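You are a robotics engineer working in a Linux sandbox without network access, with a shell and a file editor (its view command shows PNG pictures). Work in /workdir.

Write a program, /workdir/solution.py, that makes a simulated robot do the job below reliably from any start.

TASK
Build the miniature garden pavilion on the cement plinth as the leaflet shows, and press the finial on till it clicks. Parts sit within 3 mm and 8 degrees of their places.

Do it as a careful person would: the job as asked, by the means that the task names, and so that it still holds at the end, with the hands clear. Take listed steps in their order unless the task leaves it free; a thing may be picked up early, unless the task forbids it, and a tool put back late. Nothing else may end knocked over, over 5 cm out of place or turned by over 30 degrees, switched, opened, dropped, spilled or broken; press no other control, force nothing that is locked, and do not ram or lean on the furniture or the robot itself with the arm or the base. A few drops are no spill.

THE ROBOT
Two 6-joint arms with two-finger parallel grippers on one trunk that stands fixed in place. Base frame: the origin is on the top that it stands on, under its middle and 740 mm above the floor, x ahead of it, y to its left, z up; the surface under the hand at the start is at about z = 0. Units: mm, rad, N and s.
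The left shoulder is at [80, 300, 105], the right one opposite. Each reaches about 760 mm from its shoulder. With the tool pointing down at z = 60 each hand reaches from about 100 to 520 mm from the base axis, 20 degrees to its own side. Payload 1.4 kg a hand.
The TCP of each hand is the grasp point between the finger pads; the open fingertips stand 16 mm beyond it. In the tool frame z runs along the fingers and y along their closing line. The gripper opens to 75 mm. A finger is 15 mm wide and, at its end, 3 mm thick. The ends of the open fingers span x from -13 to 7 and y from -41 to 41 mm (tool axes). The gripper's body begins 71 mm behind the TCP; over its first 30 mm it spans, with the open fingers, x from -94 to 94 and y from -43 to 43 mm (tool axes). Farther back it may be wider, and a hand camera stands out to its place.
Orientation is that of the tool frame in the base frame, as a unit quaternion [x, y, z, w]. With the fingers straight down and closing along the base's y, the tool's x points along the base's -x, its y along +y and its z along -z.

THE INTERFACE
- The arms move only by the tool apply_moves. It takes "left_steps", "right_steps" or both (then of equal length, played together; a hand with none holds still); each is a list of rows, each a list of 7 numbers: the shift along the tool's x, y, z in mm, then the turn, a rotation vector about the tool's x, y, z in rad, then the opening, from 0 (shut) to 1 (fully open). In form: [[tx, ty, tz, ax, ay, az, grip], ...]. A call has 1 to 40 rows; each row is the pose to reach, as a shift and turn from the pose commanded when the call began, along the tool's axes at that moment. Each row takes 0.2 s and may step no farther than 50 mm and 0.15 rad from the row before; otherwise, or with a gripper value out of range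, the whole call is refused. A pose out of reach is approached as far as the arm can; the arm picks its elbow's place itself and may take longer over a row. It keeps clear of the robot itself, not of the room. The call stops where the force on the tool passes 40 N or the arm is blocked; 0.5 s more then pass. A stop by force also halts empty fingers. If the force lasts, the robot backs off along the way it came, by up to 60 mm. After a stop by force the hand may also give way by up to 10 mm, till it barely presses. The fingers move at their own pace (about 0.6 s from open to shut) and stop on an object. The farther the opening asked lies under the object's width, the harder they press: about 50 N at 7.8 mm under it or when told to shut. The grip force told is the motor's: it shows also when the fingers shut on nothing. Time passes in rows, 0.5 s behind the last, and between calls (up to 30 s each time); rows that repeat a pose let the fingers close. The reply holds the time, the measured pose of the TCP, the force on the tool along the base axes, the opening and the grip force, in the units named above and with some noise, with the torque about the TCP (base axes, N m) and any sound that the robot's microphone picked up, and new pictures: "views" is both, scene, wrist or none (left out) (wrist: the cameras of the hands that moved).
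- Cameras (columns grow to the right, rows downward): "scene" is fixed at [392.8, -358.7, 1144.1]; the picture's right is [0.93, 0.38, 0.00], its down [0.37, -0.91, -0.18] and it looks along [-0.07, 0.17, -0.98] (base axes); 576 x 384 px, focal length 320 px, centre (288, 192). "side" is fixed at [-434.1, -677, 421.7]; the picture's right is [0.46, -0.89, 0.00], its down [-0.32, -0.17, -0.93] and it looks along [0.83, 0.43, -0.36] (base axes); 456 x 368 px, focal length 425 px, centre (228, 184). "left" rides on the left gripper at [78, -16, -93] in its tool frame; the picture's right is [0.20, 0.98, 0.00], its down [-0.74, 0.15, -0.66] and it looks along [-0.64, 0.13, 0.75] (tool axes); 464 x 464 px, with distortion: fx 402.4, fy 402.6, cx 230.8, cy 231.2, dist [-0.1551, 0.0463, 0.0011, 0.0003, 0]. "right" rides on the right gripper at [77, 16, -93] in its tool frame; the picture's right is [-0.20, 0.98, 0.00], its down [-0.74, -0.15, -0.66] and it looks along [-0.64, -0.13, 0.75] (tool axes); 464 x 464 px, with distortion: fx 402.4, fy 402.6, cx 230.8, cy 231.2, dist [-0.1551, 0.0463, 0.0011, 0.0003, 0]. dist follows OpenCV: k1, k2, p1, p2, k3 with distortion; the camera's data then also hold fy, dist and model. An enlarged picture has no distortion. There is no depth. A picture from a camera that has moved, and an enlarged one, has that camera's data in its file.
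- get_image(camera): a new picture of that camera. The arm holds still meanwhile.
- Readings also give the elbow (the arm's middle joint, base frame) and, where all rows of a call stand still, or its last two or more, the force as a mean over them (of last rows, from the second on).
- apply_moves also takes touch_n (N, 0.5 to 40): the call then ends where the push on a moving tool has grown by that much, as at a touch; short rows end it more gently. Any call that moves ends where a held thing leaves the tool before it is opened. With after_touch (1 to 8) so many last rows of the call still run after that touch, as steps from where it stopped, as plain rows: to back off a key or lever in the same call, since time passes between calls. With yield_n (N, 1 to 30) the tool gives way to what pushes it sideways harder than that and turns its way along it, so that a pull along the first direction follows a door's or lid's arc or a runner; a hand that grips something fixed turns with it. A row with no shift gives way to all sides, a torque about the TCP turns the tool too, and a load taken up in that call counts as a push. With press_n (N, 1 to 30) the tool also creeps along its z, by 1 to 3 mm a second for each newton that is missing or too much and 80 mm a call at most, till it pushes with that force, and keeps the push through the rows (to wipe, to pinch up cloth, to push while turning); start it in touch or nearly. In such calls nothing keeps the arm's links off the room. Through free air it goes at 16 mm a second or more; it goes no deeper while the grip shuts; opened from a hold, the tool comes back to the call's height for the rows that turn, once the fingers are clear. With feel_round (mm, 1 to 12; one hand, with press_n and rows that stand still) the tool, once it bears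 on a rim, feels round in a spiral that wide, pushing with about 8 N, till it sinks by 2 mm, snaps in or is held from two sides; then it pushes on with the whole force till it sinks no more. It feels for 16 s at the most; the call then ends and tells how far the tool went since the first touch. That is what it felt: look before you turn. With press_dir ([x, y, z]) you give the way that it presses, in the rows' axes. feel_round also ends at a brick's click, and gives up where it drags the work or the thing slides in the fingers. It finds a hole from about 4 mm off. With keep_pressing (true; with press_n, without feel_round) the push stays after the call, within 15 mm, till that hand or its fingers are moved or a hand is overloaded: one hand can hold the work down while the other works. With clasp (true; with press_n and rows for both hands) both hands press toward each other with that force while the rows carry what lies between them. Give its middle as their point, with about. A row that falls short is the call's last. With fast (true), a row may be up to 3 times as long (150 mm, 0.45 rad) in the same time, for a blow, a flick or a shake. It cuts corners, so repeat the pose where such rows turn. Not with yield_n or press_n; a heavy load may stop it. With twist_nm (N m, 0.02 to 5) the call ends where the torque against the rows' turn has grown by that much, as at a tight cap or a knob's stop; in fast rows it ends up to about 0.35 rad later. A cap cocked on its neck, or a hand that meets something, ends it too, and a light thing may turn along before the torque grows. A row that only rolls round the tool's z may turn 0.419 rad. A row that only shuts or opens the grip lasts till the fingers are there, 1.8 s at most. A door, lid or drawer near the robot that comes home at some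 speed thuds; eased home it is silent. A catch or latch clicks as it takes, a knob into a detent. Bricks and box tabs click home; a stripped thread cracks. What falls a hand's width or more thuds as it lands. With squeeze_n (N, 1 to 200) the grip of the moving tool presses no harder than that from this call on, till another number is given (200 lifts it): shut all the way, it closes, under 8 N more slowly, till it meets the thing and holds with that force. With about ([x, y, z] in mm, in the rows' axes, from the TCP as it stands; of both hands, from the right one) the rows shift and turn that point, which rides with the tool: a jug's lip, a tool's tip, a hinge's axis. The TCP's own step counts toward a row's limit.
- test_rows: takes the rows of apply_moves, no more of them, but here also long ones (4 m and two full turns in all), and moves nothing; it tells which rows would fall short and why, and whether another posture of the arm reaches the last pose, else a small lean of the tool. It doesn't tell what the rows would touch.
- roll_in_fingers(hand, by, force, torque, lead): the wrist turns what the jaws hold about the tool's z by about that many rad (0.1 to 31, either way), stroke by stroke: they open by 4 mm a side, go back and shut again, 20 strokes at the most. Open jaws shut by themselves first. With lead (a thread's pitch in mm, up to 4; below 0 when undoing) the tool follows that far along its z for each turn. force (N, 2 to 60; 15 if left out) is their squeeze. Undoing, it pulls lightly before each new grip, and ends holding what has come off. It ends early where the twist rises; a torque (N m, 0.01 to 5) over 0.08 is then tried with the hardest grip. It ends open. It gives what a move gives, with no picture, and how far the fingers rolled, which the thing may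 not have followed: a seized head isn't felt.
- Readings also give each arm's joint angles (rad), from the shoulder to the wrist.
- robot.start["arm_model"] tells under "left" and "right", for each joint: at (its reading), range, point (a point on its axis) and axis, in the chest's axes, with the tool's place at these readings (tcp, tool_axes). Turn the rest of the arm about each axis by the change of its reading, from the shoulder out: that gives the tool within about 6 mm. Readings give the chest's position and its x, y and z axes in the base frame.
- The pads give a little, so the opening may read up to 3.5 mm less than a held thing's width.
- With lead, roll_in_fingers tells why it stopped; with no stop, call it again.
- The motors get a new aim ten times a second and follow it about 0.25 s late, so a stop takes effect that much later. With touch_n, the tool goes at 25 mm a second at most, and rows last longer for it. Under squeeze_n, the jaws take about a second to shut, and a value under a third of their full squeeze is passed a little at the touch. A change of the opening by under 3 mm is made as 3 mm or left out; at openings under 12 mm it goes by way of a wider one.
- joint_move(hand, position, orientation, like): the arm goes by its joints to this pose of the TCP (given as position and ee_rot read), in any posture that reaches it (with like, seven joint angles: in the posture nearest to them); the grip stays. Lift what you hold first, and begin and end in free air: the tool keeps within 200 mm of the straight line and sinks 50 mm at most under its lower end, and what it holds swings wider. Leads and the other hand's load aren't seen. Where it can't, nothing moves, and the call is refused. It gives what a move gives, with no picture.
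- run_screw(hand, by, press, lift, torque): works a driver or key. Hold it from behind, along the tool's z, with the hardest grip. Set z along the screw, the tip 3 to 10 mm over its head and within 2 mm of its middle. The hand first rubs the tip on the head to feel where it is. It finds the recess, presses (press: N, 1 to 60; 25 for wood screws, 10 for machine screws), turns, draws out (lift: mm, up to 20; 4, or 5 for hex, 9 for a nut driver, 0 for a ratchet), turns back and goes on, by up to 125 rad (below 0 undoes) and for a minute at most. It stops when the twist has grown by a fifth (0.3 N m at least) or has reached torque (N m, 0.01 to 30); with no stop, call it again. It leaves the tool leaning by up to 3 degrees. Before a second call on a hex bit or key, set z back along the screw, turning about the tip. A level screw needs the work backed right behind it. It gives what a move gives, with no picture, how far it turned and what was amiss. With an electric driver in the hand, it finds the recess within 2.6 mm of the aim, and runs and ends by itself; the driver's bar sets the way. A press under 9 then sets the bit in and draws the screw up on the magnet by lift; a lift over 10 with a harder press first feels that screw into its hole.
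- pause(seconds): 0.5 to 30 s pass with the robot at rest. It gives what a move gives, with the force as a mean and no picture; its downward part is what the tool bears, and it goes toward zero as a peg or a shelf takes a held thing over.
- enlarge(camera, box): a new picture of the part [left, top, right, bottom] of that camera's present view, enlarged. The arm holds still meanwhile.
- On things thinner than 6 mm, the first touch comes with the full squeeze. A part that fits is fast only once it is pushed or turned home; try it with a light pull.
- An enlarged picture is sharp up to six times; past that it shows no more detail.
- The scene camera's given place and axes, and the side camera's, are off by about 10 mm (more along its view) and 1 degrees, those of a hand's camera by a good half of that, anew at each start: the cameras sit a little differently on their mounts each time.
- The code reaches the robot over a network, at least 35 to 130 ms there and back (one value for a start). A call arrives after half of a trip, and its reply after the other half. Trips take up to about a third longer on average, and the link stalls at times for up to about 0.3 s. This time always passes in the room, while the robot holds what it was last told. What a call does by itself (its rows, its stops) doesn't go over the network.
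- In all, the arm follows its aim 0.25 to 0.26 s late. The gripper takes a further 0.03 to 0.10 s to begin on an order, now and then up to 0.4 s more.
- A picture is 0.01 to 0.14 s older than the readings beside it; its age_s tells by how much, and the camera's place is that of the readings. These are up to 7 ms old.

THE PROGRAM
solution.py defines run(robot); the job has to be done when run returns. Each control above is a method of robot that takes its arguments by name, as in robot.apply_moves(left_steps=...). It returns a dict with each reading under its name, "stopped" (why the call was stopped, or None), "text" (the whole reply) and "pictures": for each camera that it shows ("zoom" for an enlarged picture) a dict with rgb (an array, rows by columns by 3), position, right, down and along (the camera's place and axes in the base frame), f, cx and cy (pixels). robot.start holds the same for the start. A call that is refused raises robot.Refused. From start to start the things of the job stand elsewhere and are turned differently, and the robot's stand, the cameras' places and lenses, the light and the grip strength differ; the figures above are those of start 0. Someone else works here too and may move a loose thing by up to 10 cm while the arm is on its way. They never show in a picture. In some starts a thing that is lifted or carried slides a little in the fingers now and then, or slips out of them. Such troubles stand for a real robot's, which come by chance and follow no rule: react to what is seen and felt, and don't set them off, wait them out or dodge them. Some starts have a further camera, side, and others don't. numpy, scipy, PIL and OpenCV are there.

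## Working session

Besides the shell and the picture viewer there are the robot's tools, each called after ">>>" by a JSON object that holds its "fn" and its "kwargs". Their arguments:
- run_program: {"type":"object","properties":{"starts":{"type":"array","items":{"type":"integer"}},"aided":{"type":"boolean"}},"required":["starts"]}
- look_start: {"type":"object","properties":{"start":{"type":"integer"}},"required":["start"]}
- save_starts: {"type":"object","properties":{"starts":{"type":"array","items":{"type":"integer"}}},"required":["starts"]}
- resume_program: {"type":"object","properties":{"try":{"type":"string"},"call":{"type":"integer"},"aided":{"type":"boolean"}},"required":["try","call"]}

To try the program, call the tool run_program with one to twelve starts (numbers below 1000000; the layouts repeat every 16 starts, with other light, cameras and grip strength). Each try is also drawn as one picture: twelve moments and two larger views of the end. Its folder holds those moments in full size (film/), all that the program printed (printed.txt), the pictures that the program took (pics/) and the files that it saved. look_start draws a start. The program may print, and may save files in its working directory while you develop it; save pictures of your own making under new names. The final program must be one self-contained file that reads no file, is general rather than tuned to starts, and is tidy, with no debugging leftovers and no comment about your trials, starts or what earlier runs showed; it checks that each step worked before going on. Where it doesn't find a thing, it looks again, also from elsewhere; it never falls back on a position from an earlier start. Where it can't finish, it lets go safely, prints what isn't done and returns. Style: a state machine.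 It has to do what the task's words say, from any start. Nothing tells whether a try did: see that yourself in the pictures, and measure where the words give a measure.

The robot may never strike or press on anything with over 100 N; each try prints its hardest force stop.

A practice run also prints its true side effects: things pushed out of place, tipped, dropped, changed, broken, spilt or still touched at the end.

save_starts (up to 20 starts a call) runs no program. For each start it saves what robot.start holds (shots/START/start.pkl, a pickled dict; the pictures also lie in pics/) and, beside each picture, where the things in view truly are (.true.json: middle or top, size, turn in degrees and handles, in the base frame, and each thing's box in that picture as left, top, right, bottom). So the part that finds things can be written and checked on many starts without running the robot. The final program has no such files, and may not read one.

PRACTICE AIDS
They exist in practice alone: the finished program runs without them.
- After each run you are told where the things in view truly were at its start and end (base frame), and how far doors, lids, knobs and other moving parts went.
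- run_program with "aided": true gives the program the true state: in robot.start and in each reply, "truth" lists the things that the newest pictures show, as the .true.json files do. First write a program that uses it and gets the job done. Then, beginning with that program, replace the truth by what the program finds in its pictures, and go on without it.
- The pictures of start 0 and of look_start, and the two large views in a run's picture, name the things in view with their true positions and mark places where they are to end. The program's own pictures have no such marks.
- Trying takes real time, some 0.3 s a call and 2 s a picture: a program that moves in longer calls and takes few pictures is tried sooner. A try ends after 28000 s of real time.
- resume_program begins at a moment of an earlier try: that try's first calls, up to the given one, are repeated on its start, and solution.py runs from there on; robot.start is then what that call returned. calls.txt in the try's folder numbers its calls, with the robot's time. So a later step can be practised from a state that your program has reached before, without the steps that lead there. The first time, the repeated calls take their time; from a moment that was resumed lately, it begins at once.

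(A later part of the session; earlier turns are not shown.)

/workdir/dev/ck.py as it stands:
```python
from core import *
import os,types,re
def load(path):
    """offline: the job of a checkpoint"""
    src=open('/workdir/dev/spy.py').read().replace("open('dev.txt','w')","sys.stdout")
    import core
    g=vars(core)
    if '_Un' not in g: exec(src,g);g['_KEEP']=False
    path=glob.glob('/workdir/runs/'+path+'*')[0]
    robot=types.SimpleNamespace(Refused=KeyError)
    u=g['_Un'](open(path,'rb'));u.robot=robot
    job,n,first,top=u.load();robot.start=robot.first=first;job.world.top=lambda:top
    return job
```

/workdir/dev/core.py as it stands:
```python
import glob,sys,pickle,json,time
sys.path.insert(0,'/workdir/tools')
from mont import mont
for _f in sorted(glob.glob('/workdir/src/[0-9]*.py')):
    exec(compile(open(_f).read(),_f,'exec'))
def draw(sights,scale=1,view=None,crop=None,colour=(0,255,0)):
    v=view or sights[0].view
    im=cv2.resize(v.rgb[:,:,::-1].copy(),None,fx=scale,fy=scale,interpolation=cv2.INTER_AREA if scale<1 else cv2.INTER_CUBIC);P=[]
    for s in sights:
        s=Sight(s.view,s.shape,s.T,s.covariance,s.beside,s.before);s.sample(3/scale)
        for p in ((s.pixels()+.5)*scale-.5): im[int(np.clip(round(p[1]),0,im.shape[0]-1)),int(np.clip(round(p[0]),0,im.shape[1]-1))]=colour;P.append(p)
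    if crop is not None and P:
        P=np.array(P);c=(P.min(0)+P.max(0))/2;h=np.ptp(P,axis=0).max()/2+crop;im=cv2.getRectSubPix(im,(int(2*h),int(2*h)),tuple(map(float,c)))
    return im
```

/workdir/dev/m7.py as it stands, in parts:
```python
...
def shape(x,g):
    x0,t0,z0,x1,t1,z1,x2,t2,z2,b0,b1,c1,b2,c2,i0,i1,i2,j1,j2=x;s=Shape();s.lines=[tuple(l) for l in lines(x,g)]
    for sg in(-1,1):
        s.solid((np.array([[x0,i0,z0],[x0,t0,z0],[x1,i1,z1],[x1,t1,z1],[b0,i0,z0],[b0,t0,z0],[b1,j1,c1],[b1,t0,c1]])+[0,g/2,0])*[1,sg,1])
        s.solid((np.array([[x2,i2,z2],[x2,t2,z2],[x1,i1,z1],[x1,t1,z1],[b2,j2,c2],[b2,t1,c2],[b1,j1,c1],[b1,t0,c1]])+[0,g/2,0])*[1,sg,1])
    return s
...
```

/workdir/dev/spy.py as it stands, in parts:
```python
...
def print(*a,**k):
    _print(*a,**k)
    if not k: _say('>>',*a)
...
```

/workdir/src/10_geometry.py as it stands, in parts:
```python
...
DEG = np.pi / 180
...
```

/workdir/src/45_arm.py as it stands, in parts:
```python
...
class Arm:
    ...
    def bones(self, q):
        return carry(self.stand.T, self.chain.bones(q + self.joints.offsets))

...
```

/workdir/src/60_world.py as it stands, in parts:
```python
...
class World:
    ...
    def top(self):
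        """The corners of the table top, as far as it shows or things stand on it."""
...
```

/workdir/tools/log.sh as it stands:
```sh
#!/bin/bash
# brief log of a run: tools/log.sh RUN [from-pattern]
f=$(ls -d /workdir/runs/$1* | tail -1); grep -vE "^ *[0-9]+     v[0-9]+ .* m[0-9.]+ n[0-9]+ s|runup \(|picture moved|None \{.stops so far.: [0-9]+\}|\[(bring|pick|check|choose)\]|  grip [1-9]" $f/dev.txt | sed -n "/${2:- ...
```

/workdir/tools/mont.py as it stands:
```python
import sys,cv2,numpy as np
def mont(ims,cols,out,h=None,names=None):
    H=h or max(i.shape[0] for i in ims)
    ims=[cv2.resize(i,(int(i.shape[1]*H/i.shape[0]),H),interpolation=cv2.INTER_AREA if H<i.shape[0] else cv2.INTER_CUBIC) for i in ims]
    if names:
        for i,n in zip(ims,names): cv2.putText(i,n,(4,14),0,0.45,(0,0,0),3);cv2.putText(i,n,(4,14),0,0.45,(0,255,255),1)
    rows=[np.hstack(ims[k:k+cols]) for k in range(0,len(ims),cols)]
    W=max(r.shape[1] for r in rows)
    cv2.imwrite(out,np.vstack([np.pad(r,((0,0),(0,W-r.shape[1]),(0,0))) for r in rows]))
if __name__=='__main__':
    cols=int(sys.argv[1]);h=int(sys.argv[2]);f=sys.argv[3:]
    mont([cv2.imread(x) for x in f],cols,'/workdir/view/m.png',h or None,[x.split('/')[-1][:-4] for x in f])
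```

```bash
cd /workdir; tools/log.sh 028_start42 "errand" 150 | grep -vE "^ [0-9]+ (grip|around|checked|lean)" | awk 'length>0' | sed -n 1,140p | cut -c1-125
```

```text
 43 errand step block left tilt 20 hold (0.0 7.0 15.5) cost 7.5 drop 0 place (0.0 -87.2 7.0)
 46 find step block True (276.3 202.3 10.0) yaw -126 lean 0
 59 watcher (-230 -323 185) own (-16 107 82)
 68 hover ->dip call=73 (-1.2 -0.2 4.2 -0.4 0.7 -0.0) F(1.8 -0.5 1.2) runups 3 miss 0.4
 71 dip ->sink call=77 (0.6 0.1 -6.6 -0.1 -0.3 0.0) F(-0.2 -0.7 2.6) 
 74 sink ->release call=80 (0.4 -0.2 -6.6 -0.1 0.0 -0.1) F(0.6 0.1 4.7) 
 77 >> The step block is in its place.
 80 errand drum stool left tilt 30 hold (0.0 0.0 16.0) cost 6.9 drop 4 place (-29.0 -14.0 18.0)
 102 watcher (-57 -403 57) own (-126 19 55)
 112 hover ->dip call=126 (-0.6 -0.4 0.8 0.4 0.1 -0.1) F(-0.1 0.9 1.3) runups 3 miss 0.8
 114 dip ->sink call=129 (-0.7 -0.8 -3.0 0.4 -0.8 -0.2) F(-0.1 0.3 2.1) 
 117 sink ->release call=132 (0.4 -0.9 -7.8 0.2 0.0 -0.0) F(0.1 0.4 4.7) 
 121 >> The drum stool is in its place.
 124 errand drum stool left tilt 10 hold (0.0 0.0 19.5) cost 5.1 drop 4 place (29.0 -14.0 18.0)
 144 watcher (-106 -357 166) own (-19 99 100)
 157 hover ->dip call=173 (-0.8 0.2 1.6 0.6 0.2 0.2) F(1.0 -0.4 1.9) runups 4 miss 0.9
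 159 dip ->sink call=176 (-0.5 -0.7 -5.9 -0.4 0.4 -0.4) F(-1.6 0.0 0.7) 
 162 sink ->release call=179 (-0.2 -0.7 -11.6 -0.3 0.4 -0.4) F(0.9 0.3 4.4) 
 166 >> The drum stool is in its place.
 167 errand miniature table left tilt 20 hold (0.0 0.0 30.0) cost 6.1 drop 0 place (0.0 4.0 18.0)
 192 watcher (-24 -400 90) own (-116 18 84)
 199 hover ->dip call=219 (-0.2 0.4 1.4 0.1 -0.0 0.1) F(-1.8 0.2 0.6) runups 2 miss 0.6
 201 dip ->sink call=222 (-0.5 0.4 -4.3 0.1 0.3 -0.3) F(-1.0 0.0 -0.2) 
 204 sink ->release call=225 (-0.6 0.1 -11.7 0.2 0.2 -0.4) F(-0.5 0.0 3.7) 
 208 >> The miniature table is in its place.
 208 [judge_plinth] t=349 call=230
 243 plinth (0.0 0.0 0.0 0.0 0.0 0.0) goal (16.6 -3.5 0.0 -0.0 -0.0 16.0) ('left', '(-50.0 -35.0 34.0)', '(33.3 -13.6 0.0)', 
 243 [hook] t=349 call=230
 255 [pull] t=394 call=237
 256 strive (-5.9 0.9 0.1) F(2.6 -0.8 7.1)
 257 strive (-11.0 2.7 0.2) F(4.6 -0.1 4.8)
 258 strive (-15.8 5.1 -0.4) F(7.4 -1.6 3.8)
 259 strive (-20.3 4.0 0.1) F(9.8 -2.0 1.6)
 259 strive (-10.3 1.7 -0.5) F(8.1 -1.9 0.0)
 260 strive (-3.1 1.3 -1.8) F(10.5 -2.3 1.7)
 261 strive (-5.6 2.8 -2.4) F(10.5 -2.1 1.1)
 262 strive (-4.2 2.0 -2.8) F(11.0 -3.1 1.7)
 262 strive (-4.1 1.7 -2.8) F(9.8 -2.5 2.5)
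 263 strive (-3.4 1.3 -2.9) F(7.2 -2.1 1.2)
 268 [judge_plinth] t=419 call=254
 271 plinth (28.1 -2.9 0.0 -0.0 -0.0 7.2) goal (16.6 -3.5 0.0 -0.0 -0.0 16.0) None
 275 errand grooved post left tilt 30 hold (0.0 0.0 76.0) cost 7.8 drop 0 place (-50.0 50.0 18.0)
 290 v113 plinth None m0.57 n49 (0.00 0.00)
 297 watcher (-152 -387 77) own (-123 -25 77)
 309 hover ->dip call=290 (0.9 -0.1 4.7 -0.2 -0.5 0.3) F(0.1 0.7 0.6) runups 4 miss 0.5
 314 dip ->sink call=296 (0.1 0.1 -11.7 1.0 0.5 -0.2) F(-2.4 0.6 9.8) 
 317 sink ->release call=299 (0.1 -0.2 -11.5 0.7 -0.0 -0.3) F(3.1 -1.2 4.6) 
 321 >> The grooved post is in its place.
 323 errand grooved post left tilt 20 hold (0.0 0.0 76.0) cost 7.8 drop 0 place (-50.0 -50.0 18.0)
 349 watcher (-104 -375 81) own (-112 -25 95)
 364 hover ->dip call=349 (-0.1 0.4 3.4 0.1 -0.2 0.1) F(0.7 0.8 0.9) runups 4 miss 0.8
 367 dip ->sink call=352 (-0.4 0.3 -4.2 0.7 0.4 -0.2) F(-0.8 0.1 0.9) 
 370 sink ->release call=355 (-0.2 0.2 -11.5 0.4 0.0 -0.2) F(3.6 -1.1 3.7) 
 375 >> The grooved post is in its place.
 376 errand grooved post left tilt 10 hold (0.0 0.0 76.0) cost 7.9 drop 0 place (50.0 -50.0 18.0)
 401 watcher (31 -401 66) own (-100 -24 115)
 410 hover ->dip call=394 (1.6 -0.4 4.8 -0.0 -0.8 -0.1) F(0.1 0.8 0.9) runups 2 miss 0.7
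 413 dip ->sink call=397 (-0.5 0.7 -6.4 0.6 0.8 -0.5) F(0.2 0.6 1.2) 
 417 sink ->release call=400 (-0.5 0.6 -11.8 0.4 0.2 -0.6) F(2.3 -1.0 3.6) 
 421 >> The grooved post is in its place.
 422 errand grooved post left tilt 10 hold (0.0 0.0 76.0) cost 8.6 drop 0 place (50.0 50.0 18.0)
 447 watcher (-25 -357 58) own (-96 -25 118)
 462 hover ->dip call=444 (-0.4 -0.6 3.5 -0.1 -0.4 0.1) F(0.0 0.1 1.6) runups 4 miss 1.0
 465 dip ->sink call=447 (-0.9 -0.2 -6.2 0.4 0.3 -0.1) F(0.1 -0.7 2.1) 
 469 sink ->release call=450 (-0.6 0.0 -12.2 0.3 0.2 -0.1) F(4.0 -1.7 5.0) 
 473 >> The grooved post is in its place.
 474 errand lattice screen left tilt 30 hold (0.0 0.0 58.0) cost 6.6 drop 0 place (0.0 50.0 30.0)
 499 watcher (-90 -357 49) own (-125 -27 74)
 508 hover ->dip call=489 (-0.4 0.6 3.0 -0.2 -0.1 0.1) F(0.1 0.7 0.5) runups 2 miss 0.7
 513 dip ->sink call=493 (-1.5 0.2 -13.5 1.3 1.6 0.5) F(-0.8 0.9 -0.6) 
 526 sink ->release call=497 (-1.1 -0.8 -79.7 0.2 -0.0 -1.5) F(2.4 -1.5 6.8) 
 531 >> The lattice screen is in its place.
 534 errand low railing left tilt 40 hold (26.0 0.0 25.0) cost 8.8 drop 0 place (-50.0 0.0 30.0)
 560 watcher (-335 -261 123) own (-30 102 43)
 582 hover ->dip call=545 (-0.2 -0.5 4.8 0.9 -0.0 0.1) F(-4.4 -0.2 -2.0) runups 5 miss 0.4
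 587 dip ->sink call=549 (-1.6 0.7 -7.8 -0.4 0.8 -0.1) F(-1.0 0.3 0.3) 
 601 sink ->release call=553 (-0.3 -0.7 -80.5 -0.3 0.1 -0.3) F(2.5 0.7 6.8) 
 607 >> The low railing is in its place.
 608 errand low railing left tilt 20 hold (0.0 0.0 25.0) cost 6.5 drop 0 place (50.0 0.0 30.0)
 633 !! apply_moves stopped in row 12 (right hand): the arm was blocked (forearm on something outside); the commanded pose is
 633 >> post_watcher: the right arm was stopped: stopped in row 12 (right hand): the arm was blocked (forearm on something ou
 633 [recover] t=930 call=584
 634 !! apply_moves None {'the right forearm leant on something, up to 31 N': '', 'hardest press of base, trunk or arm so far
 635 !! apply_moves None {'hardest press of base, trunk or arm so far': '36 N'}
 636 !! apply_moves None {'hardest press of base, trunk or arm so far': '36 N'}
 636 [survey] t=934 call=587
 639 !! apply_moves None {'hardest press of base, trunk or arm so far': '36 N'}
 641 !! apply_moves None {'hardest press of base, trunk or arm so far': '36 N'}
 642 !! joint_move None {'hardest press of base, trunk or arm so far': '36 N'}
 644 !! apply_moves None {'hardest press of base, trunk or arm so far': '36 N'}
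 645 !! joint_move None {'hardest press of base, trunk or arm so far': '36 N'}
 647 !! apply_moves None {'hardest press of base, trunk or arm so far': '36 N'}
 647 !! joint_move None {'hardest press of base, trunk or arm so far': '36 N'}
 654 errand low railing left tilt 20 hold (0.0 0.0 25.0) cost 14.2 drop 0 place (50.0 0.0 30.0)
 657 !! apply_moves None {'hardest press of base, trunk or arm so far': '36 N'}
 658 !! joint_move None {'hardest press of base, trunk or arm so far': '36 N'}
 662 !! apply_moves None {'hardest press of base, trunk or arm so far': '36 N'}
 664 !! apply_moves None {'hardest press of base, trunk or arm so far': '36 N'}
 668 !! apply_moves stopped in row 11 (right hand): the arm was blocked (forearm on something outside); the commanded pose is
 668 >> post_watcher: the right arm was stopped: stopped in row 11 (right hand): the arm was blocked (forearm on something ou
 668 [recover] t=975 call=610
 668 !! apply_moves None {'the right forearm leant on something, up to 34 N': '', 'hardest press of base, trunk or arm so far
 669 !! apply_moves None {'hardest press of base, trunk or arm so far': '40 N'}
 670 !! apply_moves None {'hardest press of base, trunk or arm so far': '40 N'}
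 670 [survey] t=979 call=613
 674 !! apply_moves None {'hardest press of base, trunk or arm so far': '40 N'}
 675 !! apply_moves None {'hardest press of base, trunk or arm so far': '40 N'}
 676 !! joint_move None {'hardest press of base, trunk or arm so far': '40 N'}
 678 !! apply_moves None {'hardest press of base, trunk or arm so far': '40 N'}
 678 !! joint_move None {'hardest press of base, trunk or arm so far': '40 N'}
 680 !! apply_moves None {'hardest press of base, trunk or arm so far': '40 N'}
 681 !! joint_move None {'hardest press of base, trunk or arm so far': '40 N'}
 688 errand low railing left tilt 20 hold (0.0 0.0 25.0) cost 20.2 drop 0 place (50.0 0.0 30.0)
 691 !! apply_moves None {'hardest press of base, trunk or arm so far': '40 N'}
 691 !! joint_move None {'hardest press of base, trunk or arm so far': '40 N'}
 696 !! apply_moves None {'hardest press of base, trunk or arm so far': '40 N'}
 698 !! apply_moves None {'hardest press of base, trunk or arm so far': '40 N'}
 702 !! apply_moves None {'hardest press of base, trunk or arm so far': '40 N'}
 705 watcher (-265 -270 57) own (-34 107 82)
 706 !! apply_moves None {'hardest press of base, trunk or arm so far': '40 N'}
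 708 !! apply_moves None {'hardest press of base, trunk or arm so far': '40 N'}
 711 !! apply_moves None {'hardest press of base, trunk or arm so far': '40 N'}
 713 !! apply_moves None {'hardest press of base, trunk or arm so far': '40 N'}
 717 !! apply_moves None {'hardest press of base, trunk or arm so far': '40 N'}
 718 !! apply_moves None {'hardest press of base, trunk or arm so far': '40 N'}
 721 !! apply_moves None {'hardest press of base, trunk or arm so far': '40 N'}
 722 !! apply_moves None {'hardest press of base, trunk or arm so far': '40 N'}
 724 hover ->dip call=655 (-0.7 -0.1 2.3 0.5 -0.1 0.1) F(0.3 0.5 2.2) runups 4 miss 0.6
 726 !! apply_moves None {'hardest press of base, trunk or arm so far': '40 N'}
 728 dip ->sink call=658 (-0.4 0.3 -7.6 -0.8 0.5 -0.2) F(-1.9 0.9 0.9) 
 734 !! apply_moves None {'hardest press of base, trunk or arm so far': '40 N'}
 736 !! apply_moves None {'hardest press of base, trunk or arm so far': '40 N'}
 737 v274 plinth False m0.62 n431 (0.35 0.14)
 738 sink ->release call=662 (-0.2 0.1 -80.1 0.1 0.1 -0.2) F(0.9 -0.4 4.1) 
 739 !! apply_moves None {'hardest press of base, trunk or arm so far': '40 N'}
 740 !! apply_moves None {'hardest press of base, trunk or arm so far': '40 N'}
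 742 !! apply_moves None {'hardest press of base, trunk or arm so far': '40 N'}
 744 >> The low railing is in its place.
 744 errand beam frame left tilt 10 hold (0.0 50.5 8.0) cost 7.0 drop 0 place (0.0 0.0 110.0)
 746 !! apply_moves None {'hardest press of base, trunk or arm so far': '40 N'}
```

View /workdir/runs/028_start42/film.png

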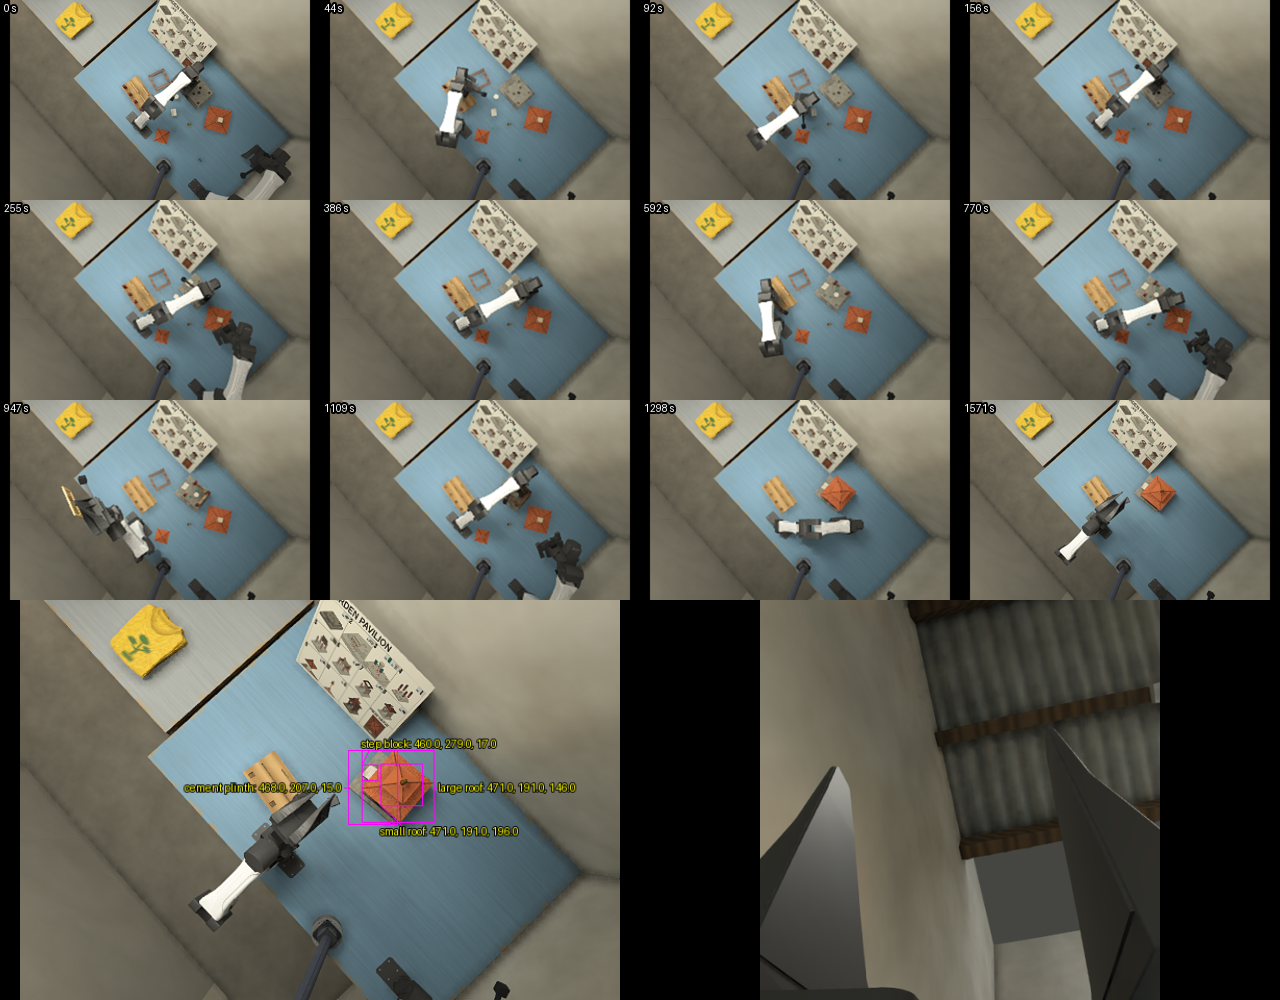

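```bash
cd /workdir && cat > dev/t_x.py <<'E'
from ck import *
for n in '0584','0610':
    job=load('028_start42/ck'+n);w=job.world;a=w.arms[1]
    print(w.top(),(a.q/DEG).round(),(a.aim/DEG).round());print(a.bones(a.q).round()[[0,6,7,10,14,17,19]])
E
cd dev && python3 t_x.py; cd ..; sed -i 's/|picture moved|/|picture moved|None .{1,2}hardest press of base[^,]*$|/' tools/log.sh; python3 tools/mont.py 2 640 runs/028_start42/v004.jpg runs/028_start13/v004.jpg; tools/log.sh 028_start13 "errand" 150 | grep -vE "^ [0-9]+ (grip|around|checked|lean|watcher)" | cut -c1-125 | sed -n '5,48p;/beam frame is in/,$p'
```

```text
[[ -40. -430.]
 [ 740.  840.]] [ 29. -42. 123. -14. 100.   0.] [ 27. -43. 125. -14.  97.   1.]
[[  76. -290.  105.]
 [ -78. -378.  300.]
 [ -86. -382.  350.]
 [   3. -331.  372.]
 [ 121. -262.  403.]
 [ 168. -234.  461.]
 [ 222. -212.  454.]]
[[ -40. -430.]
 [ 740.  840.]] [ 28. -46. 125. -22. 102.   1.] [ 25. -47. 127. -22. 100.   3.]
[[  76. -291.  105.]
 [ -91. -379.  289.]
 [-100. -384.  338.]
 [ -11. -336.  364.]
 [ 109. -271.  398.]
 [ 148. -249.  464.]
 [ 203. -231.  467.]]
 83 sink ->release call=92 (-0.3 -0.2 -6.2 0.5 -0.2 0.4) F(-0.1 -0.9 2.8) 
 88 >> The step block is in its place.
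 91 errand drum stool right tilt 30 hold (0.0 0.0 16.0) cost 6.6 drop 4 place (29.0 -14.0 18.0)
 127 hover ->dip call=139 (0.1 0.9 3.3 0.2 -0.1 0.2) F(0.1 -0.7 1.5) runups 3 miss 0.3
 130 dip ->sink call=142 (-0.1 -0.7 -4.6 -1.0 -0.0 0.3) F(0.0 -0.6 1.8) 
 137 sink ->release call=148 (-0.3 -0.5 -5.5 -0.2 -0.4 0.3) F(-2.0 1.2 11.5) 
 141 >> The drum stool is in its place.
 144 errand drum stool right tilt 0 hold (0.0 0.0 16.0) cost 6.6 drop 4 place (-29.0 -14.0 18.0)
 213 hover ->dip call=223 (2.9 -1.0 3.4 -0.4 -0.4 0.5) F(-0.2 0.6 1.3) runups 10 miss 2.8
 218 dip ->withdraw call=229 (2.5 -0.2 -0.0 0.1 0.1 0.7) F(-2.8 0.0 11.0) 
 260 hover ->dip call=274 (2.4 1.5 1.9 -0.1 -0.3 0.4) F(-0.7 -1.1 0.6) runups 10 miss 3.0
 265 dip ->withdraw call=280 (2.4 0.7 0.1 -0.0 0.2 0.7) F(-1.6 -0.3 10.4) 
 309 hover ->dip call=325 (3.0 0.5 4.7 -0.3 -0.3 0.3) F(0.4 0.3 2.0) runups 10 miss 3.1
 314 dip ->withdraw call=331 (2.8 0.4 0.0 -0.0 0.3 0.9) F(-1.8 -1.1 10.9) 
 357 hover ->dip call=376 (2.0 0.3 1.0 -0.4 -0.3 0.2) F(-0.6 0.5 0.7) runups 10 miss 2.0
 362 dip ->withdraw call=382 (1.5 0.3 0.1 -0.3 0.4 0.6) F(-3.1 -1.1 10.8) 
 405 hover ->dip call=427 (1.9 -0.8 3.2 -0.3 -0.1 0.4) F(0.5 -0.1 1.1) runups 10 miss 1.8
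 410 dip ->withdraw call=433 (2.0 -0.5 0.0 0.0 0.6 0.7) F(-1.0 -0.4 11.0) 
 414 v201 drum stool False m0.56 n48 (0.77 0.36)
 454 hover ->dip call=478 (2.1 2.0 0.5 0.2 -0.0 0.3) F(-0.2 -0.1 0.8) runups 10 miss 3.0
 459 dip ->withdraw call=484 (2.1 1.0 0.2 -0.1 0.3 0.6) F(0.2 -1.1 10.0) 
 461 >> withdraw: the drum stool does not go into its place
 461 [recover] t=615 call=487
 464 [survey] t=620 call=490
 483 v226 finial False m0.45 n22 (1.00 0.55)
 485 find finial True (530.3 -260.4 7.0) yaw -137 lean 97
 490 errand drum stool right tilt 0 hold (0.0 0.0 16.0) cost 14.4 drop 4 place (-29.0 -14.0 18.0)
 528 hover ->dip call=533 (1.6 -1.0 4.8 -0.5 -0.8 0.3) F(1.3 1.4 0.6) runups 5 miss 1.0
 534 dip ->withdraw call=539 (1.7 0.2 0.1 -0.1 0.2 0.7) F(-2.4 -0.4 10.4) 
 545 hover ->dip call=552 (1.0 -0.1 4.7 -0.2 -0.1 -0.0) F(1.2 0.2 1.0) runups 2 miss 0.7
 549 dip ->sink call=556 (-0.7 0.8 -6.9 0.4 0.9 0.4) F(0.0 -1.0 1.4) 
 553 sink ->release call=559 (-0.4 0.4 -8.7 0.3 0.6 0.0) F(1.0 1.7 6.7) 
 558 >> The drum stool is in its place.
 559 errand miniature table right tilt 10 hold (0.0 0.0 30.0) cost 6.6 drop 0 place (0.0 4.0 18.0)
 594 hover ->dip call=605 (0.7 0.3 2.4 0.0 -0.3 0.1) F(0.7 -0.1 0.6) runups 3 miss 0.4
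 597 dip ->sink call=609 (-0.7 0.4 -5.5 -0.2 0.4 0.2) F(-0.1 -0.2 1.7) 
 600 sink ->release call=612 (-0.6 0.3 -11.6 -0.1 0.3 0.1) F(1.9 1.6 6.2) 
 605 >> The miniature table is in its place.
 605 [judge_plinth] t=798 call=617
 610 errand grooved post right tilt 20 hold (0.0 0.0 76.0) cost 7.9 drop 0 place (-50.0 50.0 18.0)
 650 hover ->dip call=660 (0.8 1.0 6.1 0.6 -0.5 0.1) F(0.7 0.3 0.8) runups 5 miss 0.3
 654 dip ->sink call=664 (-0.1 -0.4 -11.4 -1.0 0.6 0.4) F(-0.3 0.2 5.6) 
 657 sink ->release call=667 (0.6 -0.7 -11.7 -0.2 -0.1 0.3) F(2.8 2.7 3.7) 
 661 >> The grooved post is in its place.
1066 >> The beam frame is in its place.
1066 checked (0.3 0.1 0.6 -0.3 -0.2 -0.3) at (359.6 -108.3 116.4)
1066 errand large roof right tilt 30 hold (0.0 0.0 50.0) cost 7.2 drop 0 place (0.0 0.0 114.0)
1076 around (-0.7 -1.2 1.5 0.5 -0.1 -0.3) runups 3
1077 grip 0 29.7
1078 !! apply_moves stopped in row 8 (right hand): the held thing left the tool; the commanded pose is now the measured one {
1078 >> grasp: the right arm was stopped: stopped in row 8 (right hand): the held thing left the tool; the commanded pose is 
1078 [recover] t=1537 call=1090
1078 grip 0 0.0
1079 [trace] t=1542 call=1093
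1081 find large roof True (400.5 -323.3 32.0) yaw 2 lean 0
1086 errand large roof right tilt 30 hold (0.0 0.0 50.0) cost 7.2 drop 0 place (0.0 0.0 114.0)
1091 around (-0.1 0.5 0.0 0.2 -0.0 -0.3) runups 1
1092 grip 0 29.7
1103 watcher (-163 412 62) own (-127 41 69)
1119 hover ->dip call=1144 (0.2 0.8 2.5 0.5 -0.3 -0.1) F(1.1 -0.9 0.6) runups 5 miss 1.0
1121 dip ->sink call=1147 (0.7 -0.7 -5.6 -0.7 0.2 0.1) F(-1.1 -0.7 -1.6) 
1125 sink ->release call=1150 (-1.0 1.6 -8.1 0.1 0.1 0.9) F(2.5 1.5 4.2) 
1130 >> The large roof is in its place.
1130 checked (0.3 0.4 0.4 -0.0 0.0 -0.2) at (359.6 -108.2 146.1)
1130 errand small roof right tilt 40 hold (0.0 0.0 35.0) cost 7.2 drop 0 place (0.0 0.0 171.5)
1137 around (-0.4 -0.2 0.1 -0.4 -0.5 0.0) runups 0
1138 grip 0 14.6
1150 watcher (-222 317 95) own (-139 8 37)
1169 hover ->dip call=1199 (0.5 -0.3 2.4 0.5 -0.5 -0.1) F(-0.5 -1.3 0.8) runups 6 miss 1.0
1172 dip ->sink call=1202 (0.3 -0.5 -6.4 -1.0 0.4 0.1) F(-1.8 -2.0 1.4) 
1176 sink ->release call=1205 (0.5 0.4 -6.4 0.1 -0.4 -0.0) F(1.4 1.3 3.5) 
1179 >> The small roof is in its place.
1179 checked (-0.0 0.8 0.0 0.2 -0.2 -0.2) at (359.6 -107.8 195.7)
1183 errand finial right tilt -50 hold (0.0 0.0 10.0) cost 14.5 drop 0 place (0.0 0.0 211.5)
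1189 find finial True (530.3 -263.7 7.1) yaw -138 lean 97
1196 around (-1.8 -1.3 -0.3 0.1 -0.1 -0.0) runups 3
1197 grip 0 13.5
1205 watcher None own (-39 -7 131)
1235 hover ->dip call=1265 (2.4 0.5 0.2 0.1 -0.3 0.5) F(-0.3 -0.6 0.3) runups 10 miss 2.5
1237 lean (-0.0 -0.0 -2.5) lag (-0.2 1.0 0.0 0.3 0.3 -0.8) tool (350.2 -101.9 236.7) F(-0.5 -2.5 1.5)
1238 lean (-0.0 -0.0 -2.5) lag (-0.2 1.5 0.3 0.5 -1.3 -0.7) tool (350.4 -102.0 236.8) F(-1.4 -0.3 3.5)
1241 dip ->sink call=1269 (0.5 -0.0 -7.5 2.5 0.5 0.7) F(0.6 0.4 4.7) 
1245 sink ->release call=1271 (0.4 -0.5 -7.2 -0.9 0.4 -0.4) F(0.8 2.6 3.0) 
1249 checked (-0.8 0.6 0.3 0.2 0.3 -105.2) at (359.1 -106.7 225.0)
1249 errand finial right tilt 30 hold (0.0 0.0 18.5) cost 2.7 drop 0.0 place (0.0 0.0 211.5)
1260 around (-0.5 -0.1 0.7 -0.1 -0.2 -0.2) runups 4
1262 grip 0 12.7
1262 [press] t=1824 call=1296
1263 lean (-0.0 -0.0 -2.0) lag (-0.0 -0.0 -0.2 -0.2 -0.0 -0.1) tool (354.2 -109.3 239.9) F(-0.6 -1.0 0.3)
1264 lean (-0.0 -0.0 -4.0) lag (-0.0 0.5 -0.0 0.5 -0.0 -0.2) tool (354.0 -109.5 239.8) F(-1.5 -1.9 -0.2)
1265 lean (-0.0 -0.0 -6.0) lag (0.1 1.0 0.4 1.0 0.0 -0.2) tool (354.0 -109.8 239.7) F(-0.5 -0.4 -0.7)
1266 lean (-0.0 -0.0 -8.0) lag (0.1 1.3 0.9 1.4 0.1 -0.2) tool (354.5 -110.1 239.3) F(-0.7 -0.3 1.3)
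1267 lean (-0.0 -0.0 -10.0) lag (0.1 1.7 1.3 1.9 0.2 -0.1) tool (354.3 -109.7 239.2) F(-0.9 -0.4 4.3)
1269 lean (-0.0 -0.0 -12.0) lag (0.1 2.0 1.9 2.2 0.2 -0.1) tool (354.3 -109.7 239.0) F(-1.1 -0.9 5.3)
1270 lean (-0.0 -0.0 -14.0) lag (0.1 2.3 2.5 2.5 0.2 -0.1) tool (354.3 -109.0 238.9) F(-0.8 -1.9 8.0)
1271 lean (-0.0 -0.0 -16.0) lag (0.0 2.5 3.2 2.9 0.2 -0.0) tool (354.6 -108.6 239.0) F(-0.3 -0.2 12.9)
1272 lean (-0.0 -0.0 -18.0) lag (-0.0 2.8 3.7 3.5 0.2 -0.0) tool (355.2 -108.2 238.8) F(-0.2 -0.6 14.2)
1274 lean (-0.0 -0.0 -20.0) lag (-0.1 3.5 3.6 4.6 0.1 0.0) tool (355.2 -107.6 238.5) F(-0.8 -1.4 14.5)
1275 SOUND ['heard: snap']
1275 !! apply_moves None {'heard': 'snap'}
1281 >> The finial is in its place.
1281 checked (-0.2 0.6 -0.1 0.2 0.3 0.0) at (359.3 -106.9 224.6)
1281 [put_away] t=1845 call=1313
1283 [report] t=1851 call=1314
1283 >> The pavilion is built, and the finial has clicked on.
1283 END 1314 calls 1 tries
```

View /workdir/view/m.png

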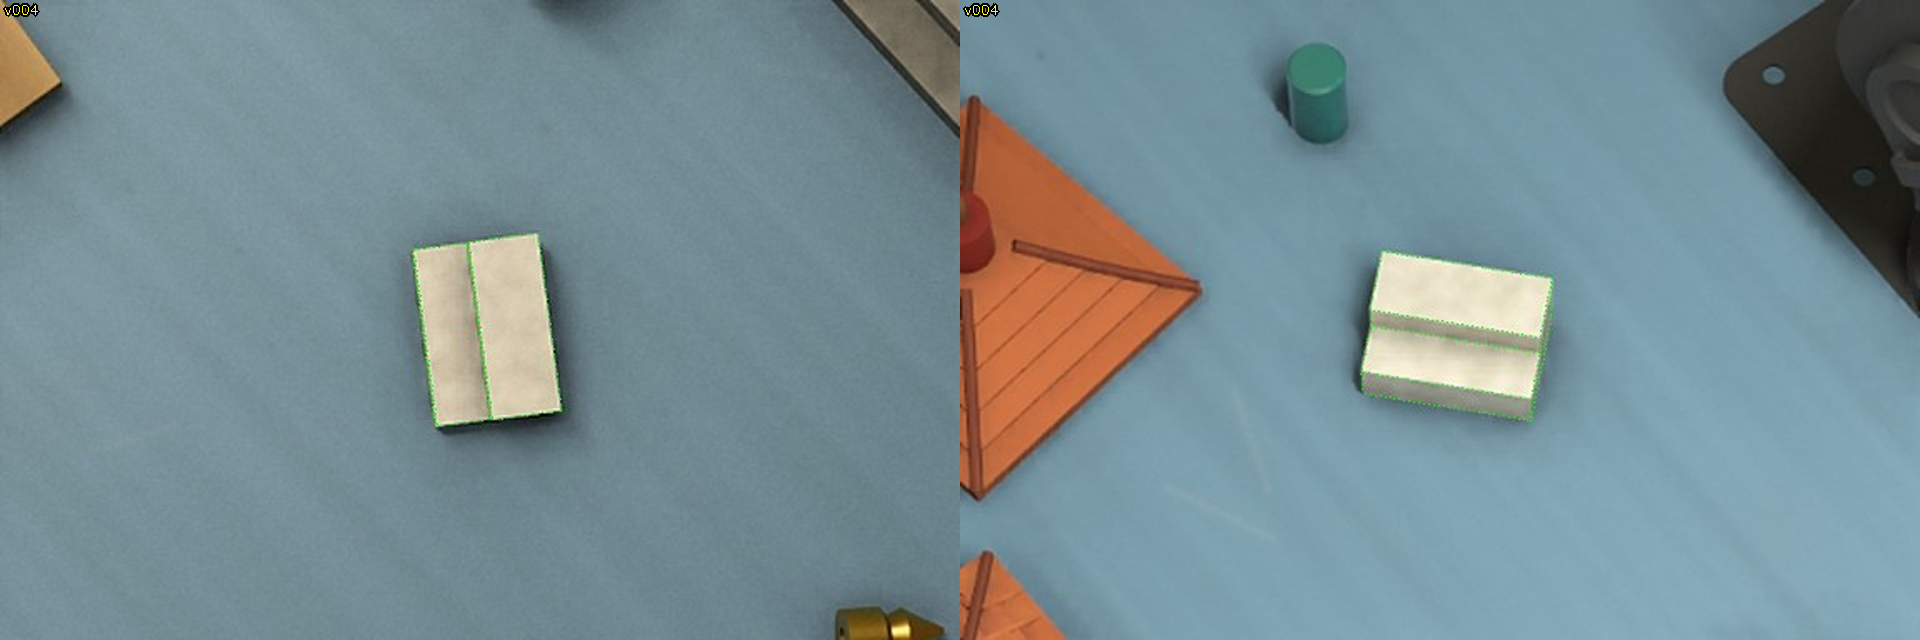

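```bash
cd /workdir && awk '$1>=160 && $1<=262' runs/028_start13/dev.txt | grep -vE "plinth m" | cut -c1-120 | head -90; awk '$1>=1205 && $1<=1236' runs/028_start13/dev.txt | grep runup | cut -c1-120
```

```text
 163      picture moved (-3.0 -1.6 0.3 -0.1 -0.2 -0.0)
 163     v78 drum stool m0.80 n39 s0 (0.1 -0.1 -0.1 0.0 0.1 0.0)
 165      picture moved (-2.4 -1.5 0.7 -0.2 -0.2 0.0)
 165     v79 drum stool m0.77 n39 s0 (0.1 -0.0 -0.1 0.0 0.1 0.0)
 170      picture moved (2.6 -0.3 -0.2 -0.0 -0.0 -0.1)
 172     v81 drum stool m0.72 n40 s3 (-0.4 -0.2 1.2 -0.0 -0.2 -0.0)
 173      picture moved (-0.1 -0.9 -0.5 0.1 0.0 0.0)
 173     v82 drum stool m0.74 n38 s0 (0.1 0.0 -0.1 -0.0 0.0 -0.0)
 173   watcher (-304 282 158) own (28 -84 112)
 175      runup (0.19 -0.63 1.15 -0.65 0.13 0.06) (-2.4 -1.2 -1.1)
 176     v83 drum stool m0.63 n38 s0 (2.4 0.0 -0.8 0.0 -1.2 0.0)
 179      picture moved (-2.3 -0.4 0.5 -0.1 -0.2 -0.0)
 179     v84 drum stool m0.85 n39 s1 (-1.3 -0.3 -0.3 -0.3 1.3 0.0)
 181      runup (0.26 0.18 0.29 0.09 0.00 0.25) (-2.5 -0.2 -2.3)
 182     v85 drum stool m0.66 n36 s1 (0.0 -0.2 1.0 -0.1 3.7 -0.0)
 183      picture moved (-1.5 -0.9 0.3 -0.1 -0.2 -0.1)
 183     v86 drum stool m0.83 n37 s2 (-0.9 0.0 -1.0 -0.0 -2.0 -0.0)
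 185      runup (0.33 0.14 0.10 0.47 0.01 0.01) (-3.1 -0.2 -1.2)
 186     v87 drum stool m0.51 n41 s1 (-0.4 -0.0 0.4 -0.1 0.4 0.0)
 187      picture moved (-1.4 -0.6 -0.1 -0.0 -0.2 -0.0)
 187     v88 drum stool m0.81 n38 s1 (0.1 0.1 -0.1 0.1 -0.6 0.0)
 189      runup (0.36 -0.05 0.38 -0.05 0.07 0.68) (-2.9 0.2 -1.3)
 189     v89 drum stool m0.62 n39 s0 (-0.0 0.3 0.8 0.2 -3.6 -0.1)
 190     v90 drum stool m0.85 n38 s1 (0.6 0.1 0.4 -0.2 1.6 -0.1)
 192      runup (0.36 0.31 -0.30 0.19 0.08 0.06) (-1.0 1.9 -0.6)
 193     v91 drum stool m0.62 n35 s1 (0.3 0.3 -0.5 0.0 -0.3 -0.0)
 194     v92 drum stool m0.83 n38 s0 (-0.0 0.0 0.0 0.1 0.4 0.1)
 196      runup (0.75 0.02 0.50 -0.60 0.15 0.46) (-3.0 3.2 -2.3)
 197     v93 drum stool m0.61 n37 s4 (-0.5 0.5 0.6 0.1 -0.2 0.0)
 197     v94 drum stool m0.85 n38 s0 (-0.0 -0.0 0.0 0.0 0.3 0.0)
 199      runup (0.40 0.06 -0.06 -0.01 0.09 -0.08) (-1.1 2.1 -0.1)
 200     v95 drum stool m0.65 n37 s1 (-0.2 0.3 0.3 -0.1 -0.1 -0.1)
 201     v96 drum stool m0.84 n38 s0 (0.0 0.0 0.0 0.1 0.1 -0.0)
 203      runup (0.27 0.21 -0.12 0.05 -0.17 -0.04) (-1.2 1.9 -0.9)
 204     v97 drum stool m0.64 n37 s0 (-0.0 0.2 0.1 -0.0 -0.1 -0.1)
 205     v98 drum stool m0.84 n38 s0 (0.0 0.0 0.0 0.0 0.1 -0.0)
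 207      runup (0.33 -0.03 0.25 0.04 0.26 0.13) (-1.8 0.1 -0.7)
 208     v99 drum stool m0.62 n37 s0 (0.1 0.2 -0.0 -0.1 -0.1 -0.1)
 209     v100 drum stool m0.82 n38 s0 (0.0 -0.0 0.0 0.0 0.1 -0.0)
 211      runup (0.32 -0.02 -0.13 0.04 -0.09 -0.18) (-0.9 2.3 0.6)
 212     v101 drum stool m0.66 n37 s0 (0.0 0.3 -0.0 -0.0 -0.1 -0.1)
 213     v102 drum stool m0.84 n37 s0 (0.0 0.0 0.0 0.0 0.1 0.0)
 213   hover ->dip call=223 (2.9 -1.0 3.4 -0.4 -0.4 0.5) F(-0.2 0.6 1.3) runups 10 miss 2.8
 214      lean (-0.0 -0.0 -2.5) lag (-0.2 2.0 0.6 -0.5 0.8 -0.7) tool (348.3 -72.2 56.5) F(-0.7 0.8 3.7)
 215      lean (-0.0 -0.0 -2.5) lag (-0.3 2.4 1.1 -0.7 0.2 -0.7) tool (347.9 -71.9 56.3) F(-2.2 -0.7 6.0)
 215      lean (-0.0 -0.0 -2.5) lag (-0.3 3.0 1.3 -0.6 -0.1 -0.7) tool (348.0 -71.9 55.8) F(-1.2 -0.8 8.0)
 217     v103 drum stool m0.70 n37 s6 (-0.6 0.0 1.2 -0.0 -0.0 0.0)
 218     v104 drum stool m0.84 n38 s0 (0.0 -0.0 0.0 0.0 0.0 0.0)
 218   dip ->withdraw call=229 (2.5 -0.2 -0.0 0.1 0.1 0.7) F(-2.8 0.0 11.0) 
 221     v105 drum stool m0.61 n38 s0 (0.2 0.2 -0.4 -0.0 -0.1 0.0)
 223     v106 drum stool m0.75 n38 s0 (0.0 -0.0 -0.0 0.0 0.1 0.0)
 225      runup (0.42 0.09 -0.08 0.13 -0.15 0.04) (-2.1 2.3 -0.3)
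 226     v107 drum stool m0.60 n37 s0 (0.0 0.2 -0.1 -0.0 -0.1 -0.1)
 227     v108 drum stool m0.84 n38 s0 (0.0 -0.0 -0.0 0.0 0.0 0.0)
 228      runup (0.34 0.15 0.10 -0.13 0.05 -0.12) (-1.2 1.6 -1.4)
 229     v109 drum stool m0.69 n38 s0 (-0.0 0.3 0.0 -0.0 -0.1 -0.1)
 230     v110 drum stool m0.82 n38 s0 (0.0 -0.0 -0.0 0.0 0.0 0.0)
 232      runup (0.35 0.22 -0.22 0.03 -0.08 0.19) (-1.1 2.4 -0.5)
 233     v111 drum stool m0.65 n37 s0 (-0.0 0.1 0.1 -0.0 -0.0 -0.1)
 234     v112 drum stool m0.80 n39 s0 (0.0 -0.0 -0.0 0.0 0.0 0.0)
 235      runup (0.45 0.10 -0.27 0.18 0.23 0.23) (-1.1 2.1 0.7)
 236     v113 drum stool m0.67 n37 s1 (-0.2 0.1 0.3 -0.0 -0.0 0.1)
 237     v114 drum stool m0.81 n38 s0 (0.0 -0.0 -0.0 0.0 0.0 -0.0)
 239      runup (0.29 -0.01 0.12 -0.08 -0.07 -0.14) (-1.4 1.5 -0.6)
 240     v115 drum stool m0.67 n35 s0 (0.1 0.2 -0.2 -0.0 -0.0 -0.0)
 241     v116 drum stool m0.83 n39 s0 (0.0 -0.0 -0.0 0.0 0.0 0.0)
 243      runup (0.33 -0.12 0.34 -0.18 0.03 -0.07) (-1.8 1.0 -0.7)
 244     v117 drum stool m0.66 n37 s0 (0.0 -0.0 0.1 -0.0 -0.0 -0.1)
 244     v118 drum stool m0.81 n39 s0 (0.0 -0.0 -0.0 0.0 0.0 0.0)
 246      runup (0.37 -0.01 -0.29 0.26 -0.04 0.09) (-1.3 2.2 1.3)
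 247     v119 drum stool m0.62 n37 s0 (-0.1 0.1 0.2 -0.0 -0.0 -0.0)
 248     v120 drum stool m0.76 n39 s0 (0.0 -0.0 -0.0 0.0 0.0 0.0)
 250      runup (0.33 -0.19 0.16 0.02 0.02 -0.08) (-1.7 1.2 0.4)
 251     v121 drum stool m0.64 n37 s0 (0.0 0.1 0.0 -0.0 -0.0 -0.1)
 252     v122 drum stool m0.82 n38 s0 (0.0 -0.0 -0.0 0.0 0.0 -0.0)
 254      runup (0.33 -0.05 0.38 -0.18 0.13 -0.05) (-1.8 0.6 -1.2)
 255     v123 drum stool m0.63 n37 s0 (0.0 0.1 -0.0 -0.0 -0.0 -0.0)
 256     v124 drum stool m0.79 n38 s0 (0.0 -0.0 -0.0 0.0 0.0 -0.0)
 258      runup (0.31 -0.06 0.34 -0.02 -0.06 -0.05) (-2.4 0.6 -1.2)
 259     v125 drum stool m0.62 n37 s0 (0.0 0.2 -0.1 -0.0 -0.0 -0.0)
 260     v126 drum stool m0.79 n39 s0 (0.0 -0.0 -0.0 -0.0 0.0 -0.0)
 260   hover ->dip call=274 (2.4 1.5 1.9 -0.1 -0.3 0.4) F(-0.7 -1.1 0.6) runups 10 miss 3.0
 261      lean (-0.0 -0.0 -2.5) lag (-0.2 1.9 0.3 -0.4 0.7 -0.8) tool (347.4 -73.0 56.5) F(-2.3 -1.7 4.5)
 261      lean (-0.0 -0.0 -2.5) lag (-0.3 2.5 0.5 -0.3 0.1 -0.8) tool (347.0 -72.3 56.5) F(-1.7 -0.7 5.4)
 262      lean (-0.0 -0.0 -2.5) lag (-0.3 3.0 0.9 -0.4 -0.3 -0.9) tool (347.0 -72.6 56.1) F(-3.3 -1.9 7.2)
1207      runup (0.44 0.31 0.31 0.59 0.53 0.68) (-2.0 0.1 -1.8)
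1212      runup (0.46 0.14 0.10 0.47 -0.12 0.31) (-2.3 1.3 -1.7)
1216      runup (0.43 0.33 0.21 0.02 0.10 0.32) (-1.3 2.1 -2.4)
1219      runup (0.26 -0.01 0.53 -0.33 -0.05 -0.29) (-1.0 1.3 -2.5)
1222      runup (0.46 0.07 -0.21 0.87 -0.35 0.55) (-2.9 0.9 -0.6)
1225      runup (0.43 -0.16 0.73 -0.17 0.04 -0.05) (-2.1 0.8 -2.5)
1228      runup (0.37 0.01 0.05 -0.25 -0.25 -0.15) (-1.2 2.7 -0.9)
1230      runup (0.46 -0.16 0.33 -0.23 -0.07 0.06) (-1.9 1.9 -0.9)
1232      runup (0.36 0.06 0.24 0.04 0.03 0.27) (-1.5 1.2 -1.4)
1235      runup (0.32 0.04 0.37 -0.03 -0.10 -0.17) (-1.4 1.3 -2.3)
1235   hover ->dip call=1265 (2.4 0.5 0.2 0.1 -0.3 0.5) F(-0.3 -0.6 0.3) runups 10 miss 2.5
```

```bash
cd /workdir && python3 - <<'E'
import cv2,numpy as np
ims=[]
for n in (83,85,89,84):
    im=cv2.imread(f'runs/028_start13/v{n:03d}.jpg');h,w=im.shape[:2]
    c=im[h//2-170:h//2+130,w//2-150:w//2+150] if n!=84 else im[200:500,200:500]
    ims.append(cv2.resize(c,None,fx=1.5,fy=1.5,interpolation=cv2.INTER_CUBIC))
cv2.imwrite('view/m.png',np.hstack(ims))
E
```

```text
(no output)
```

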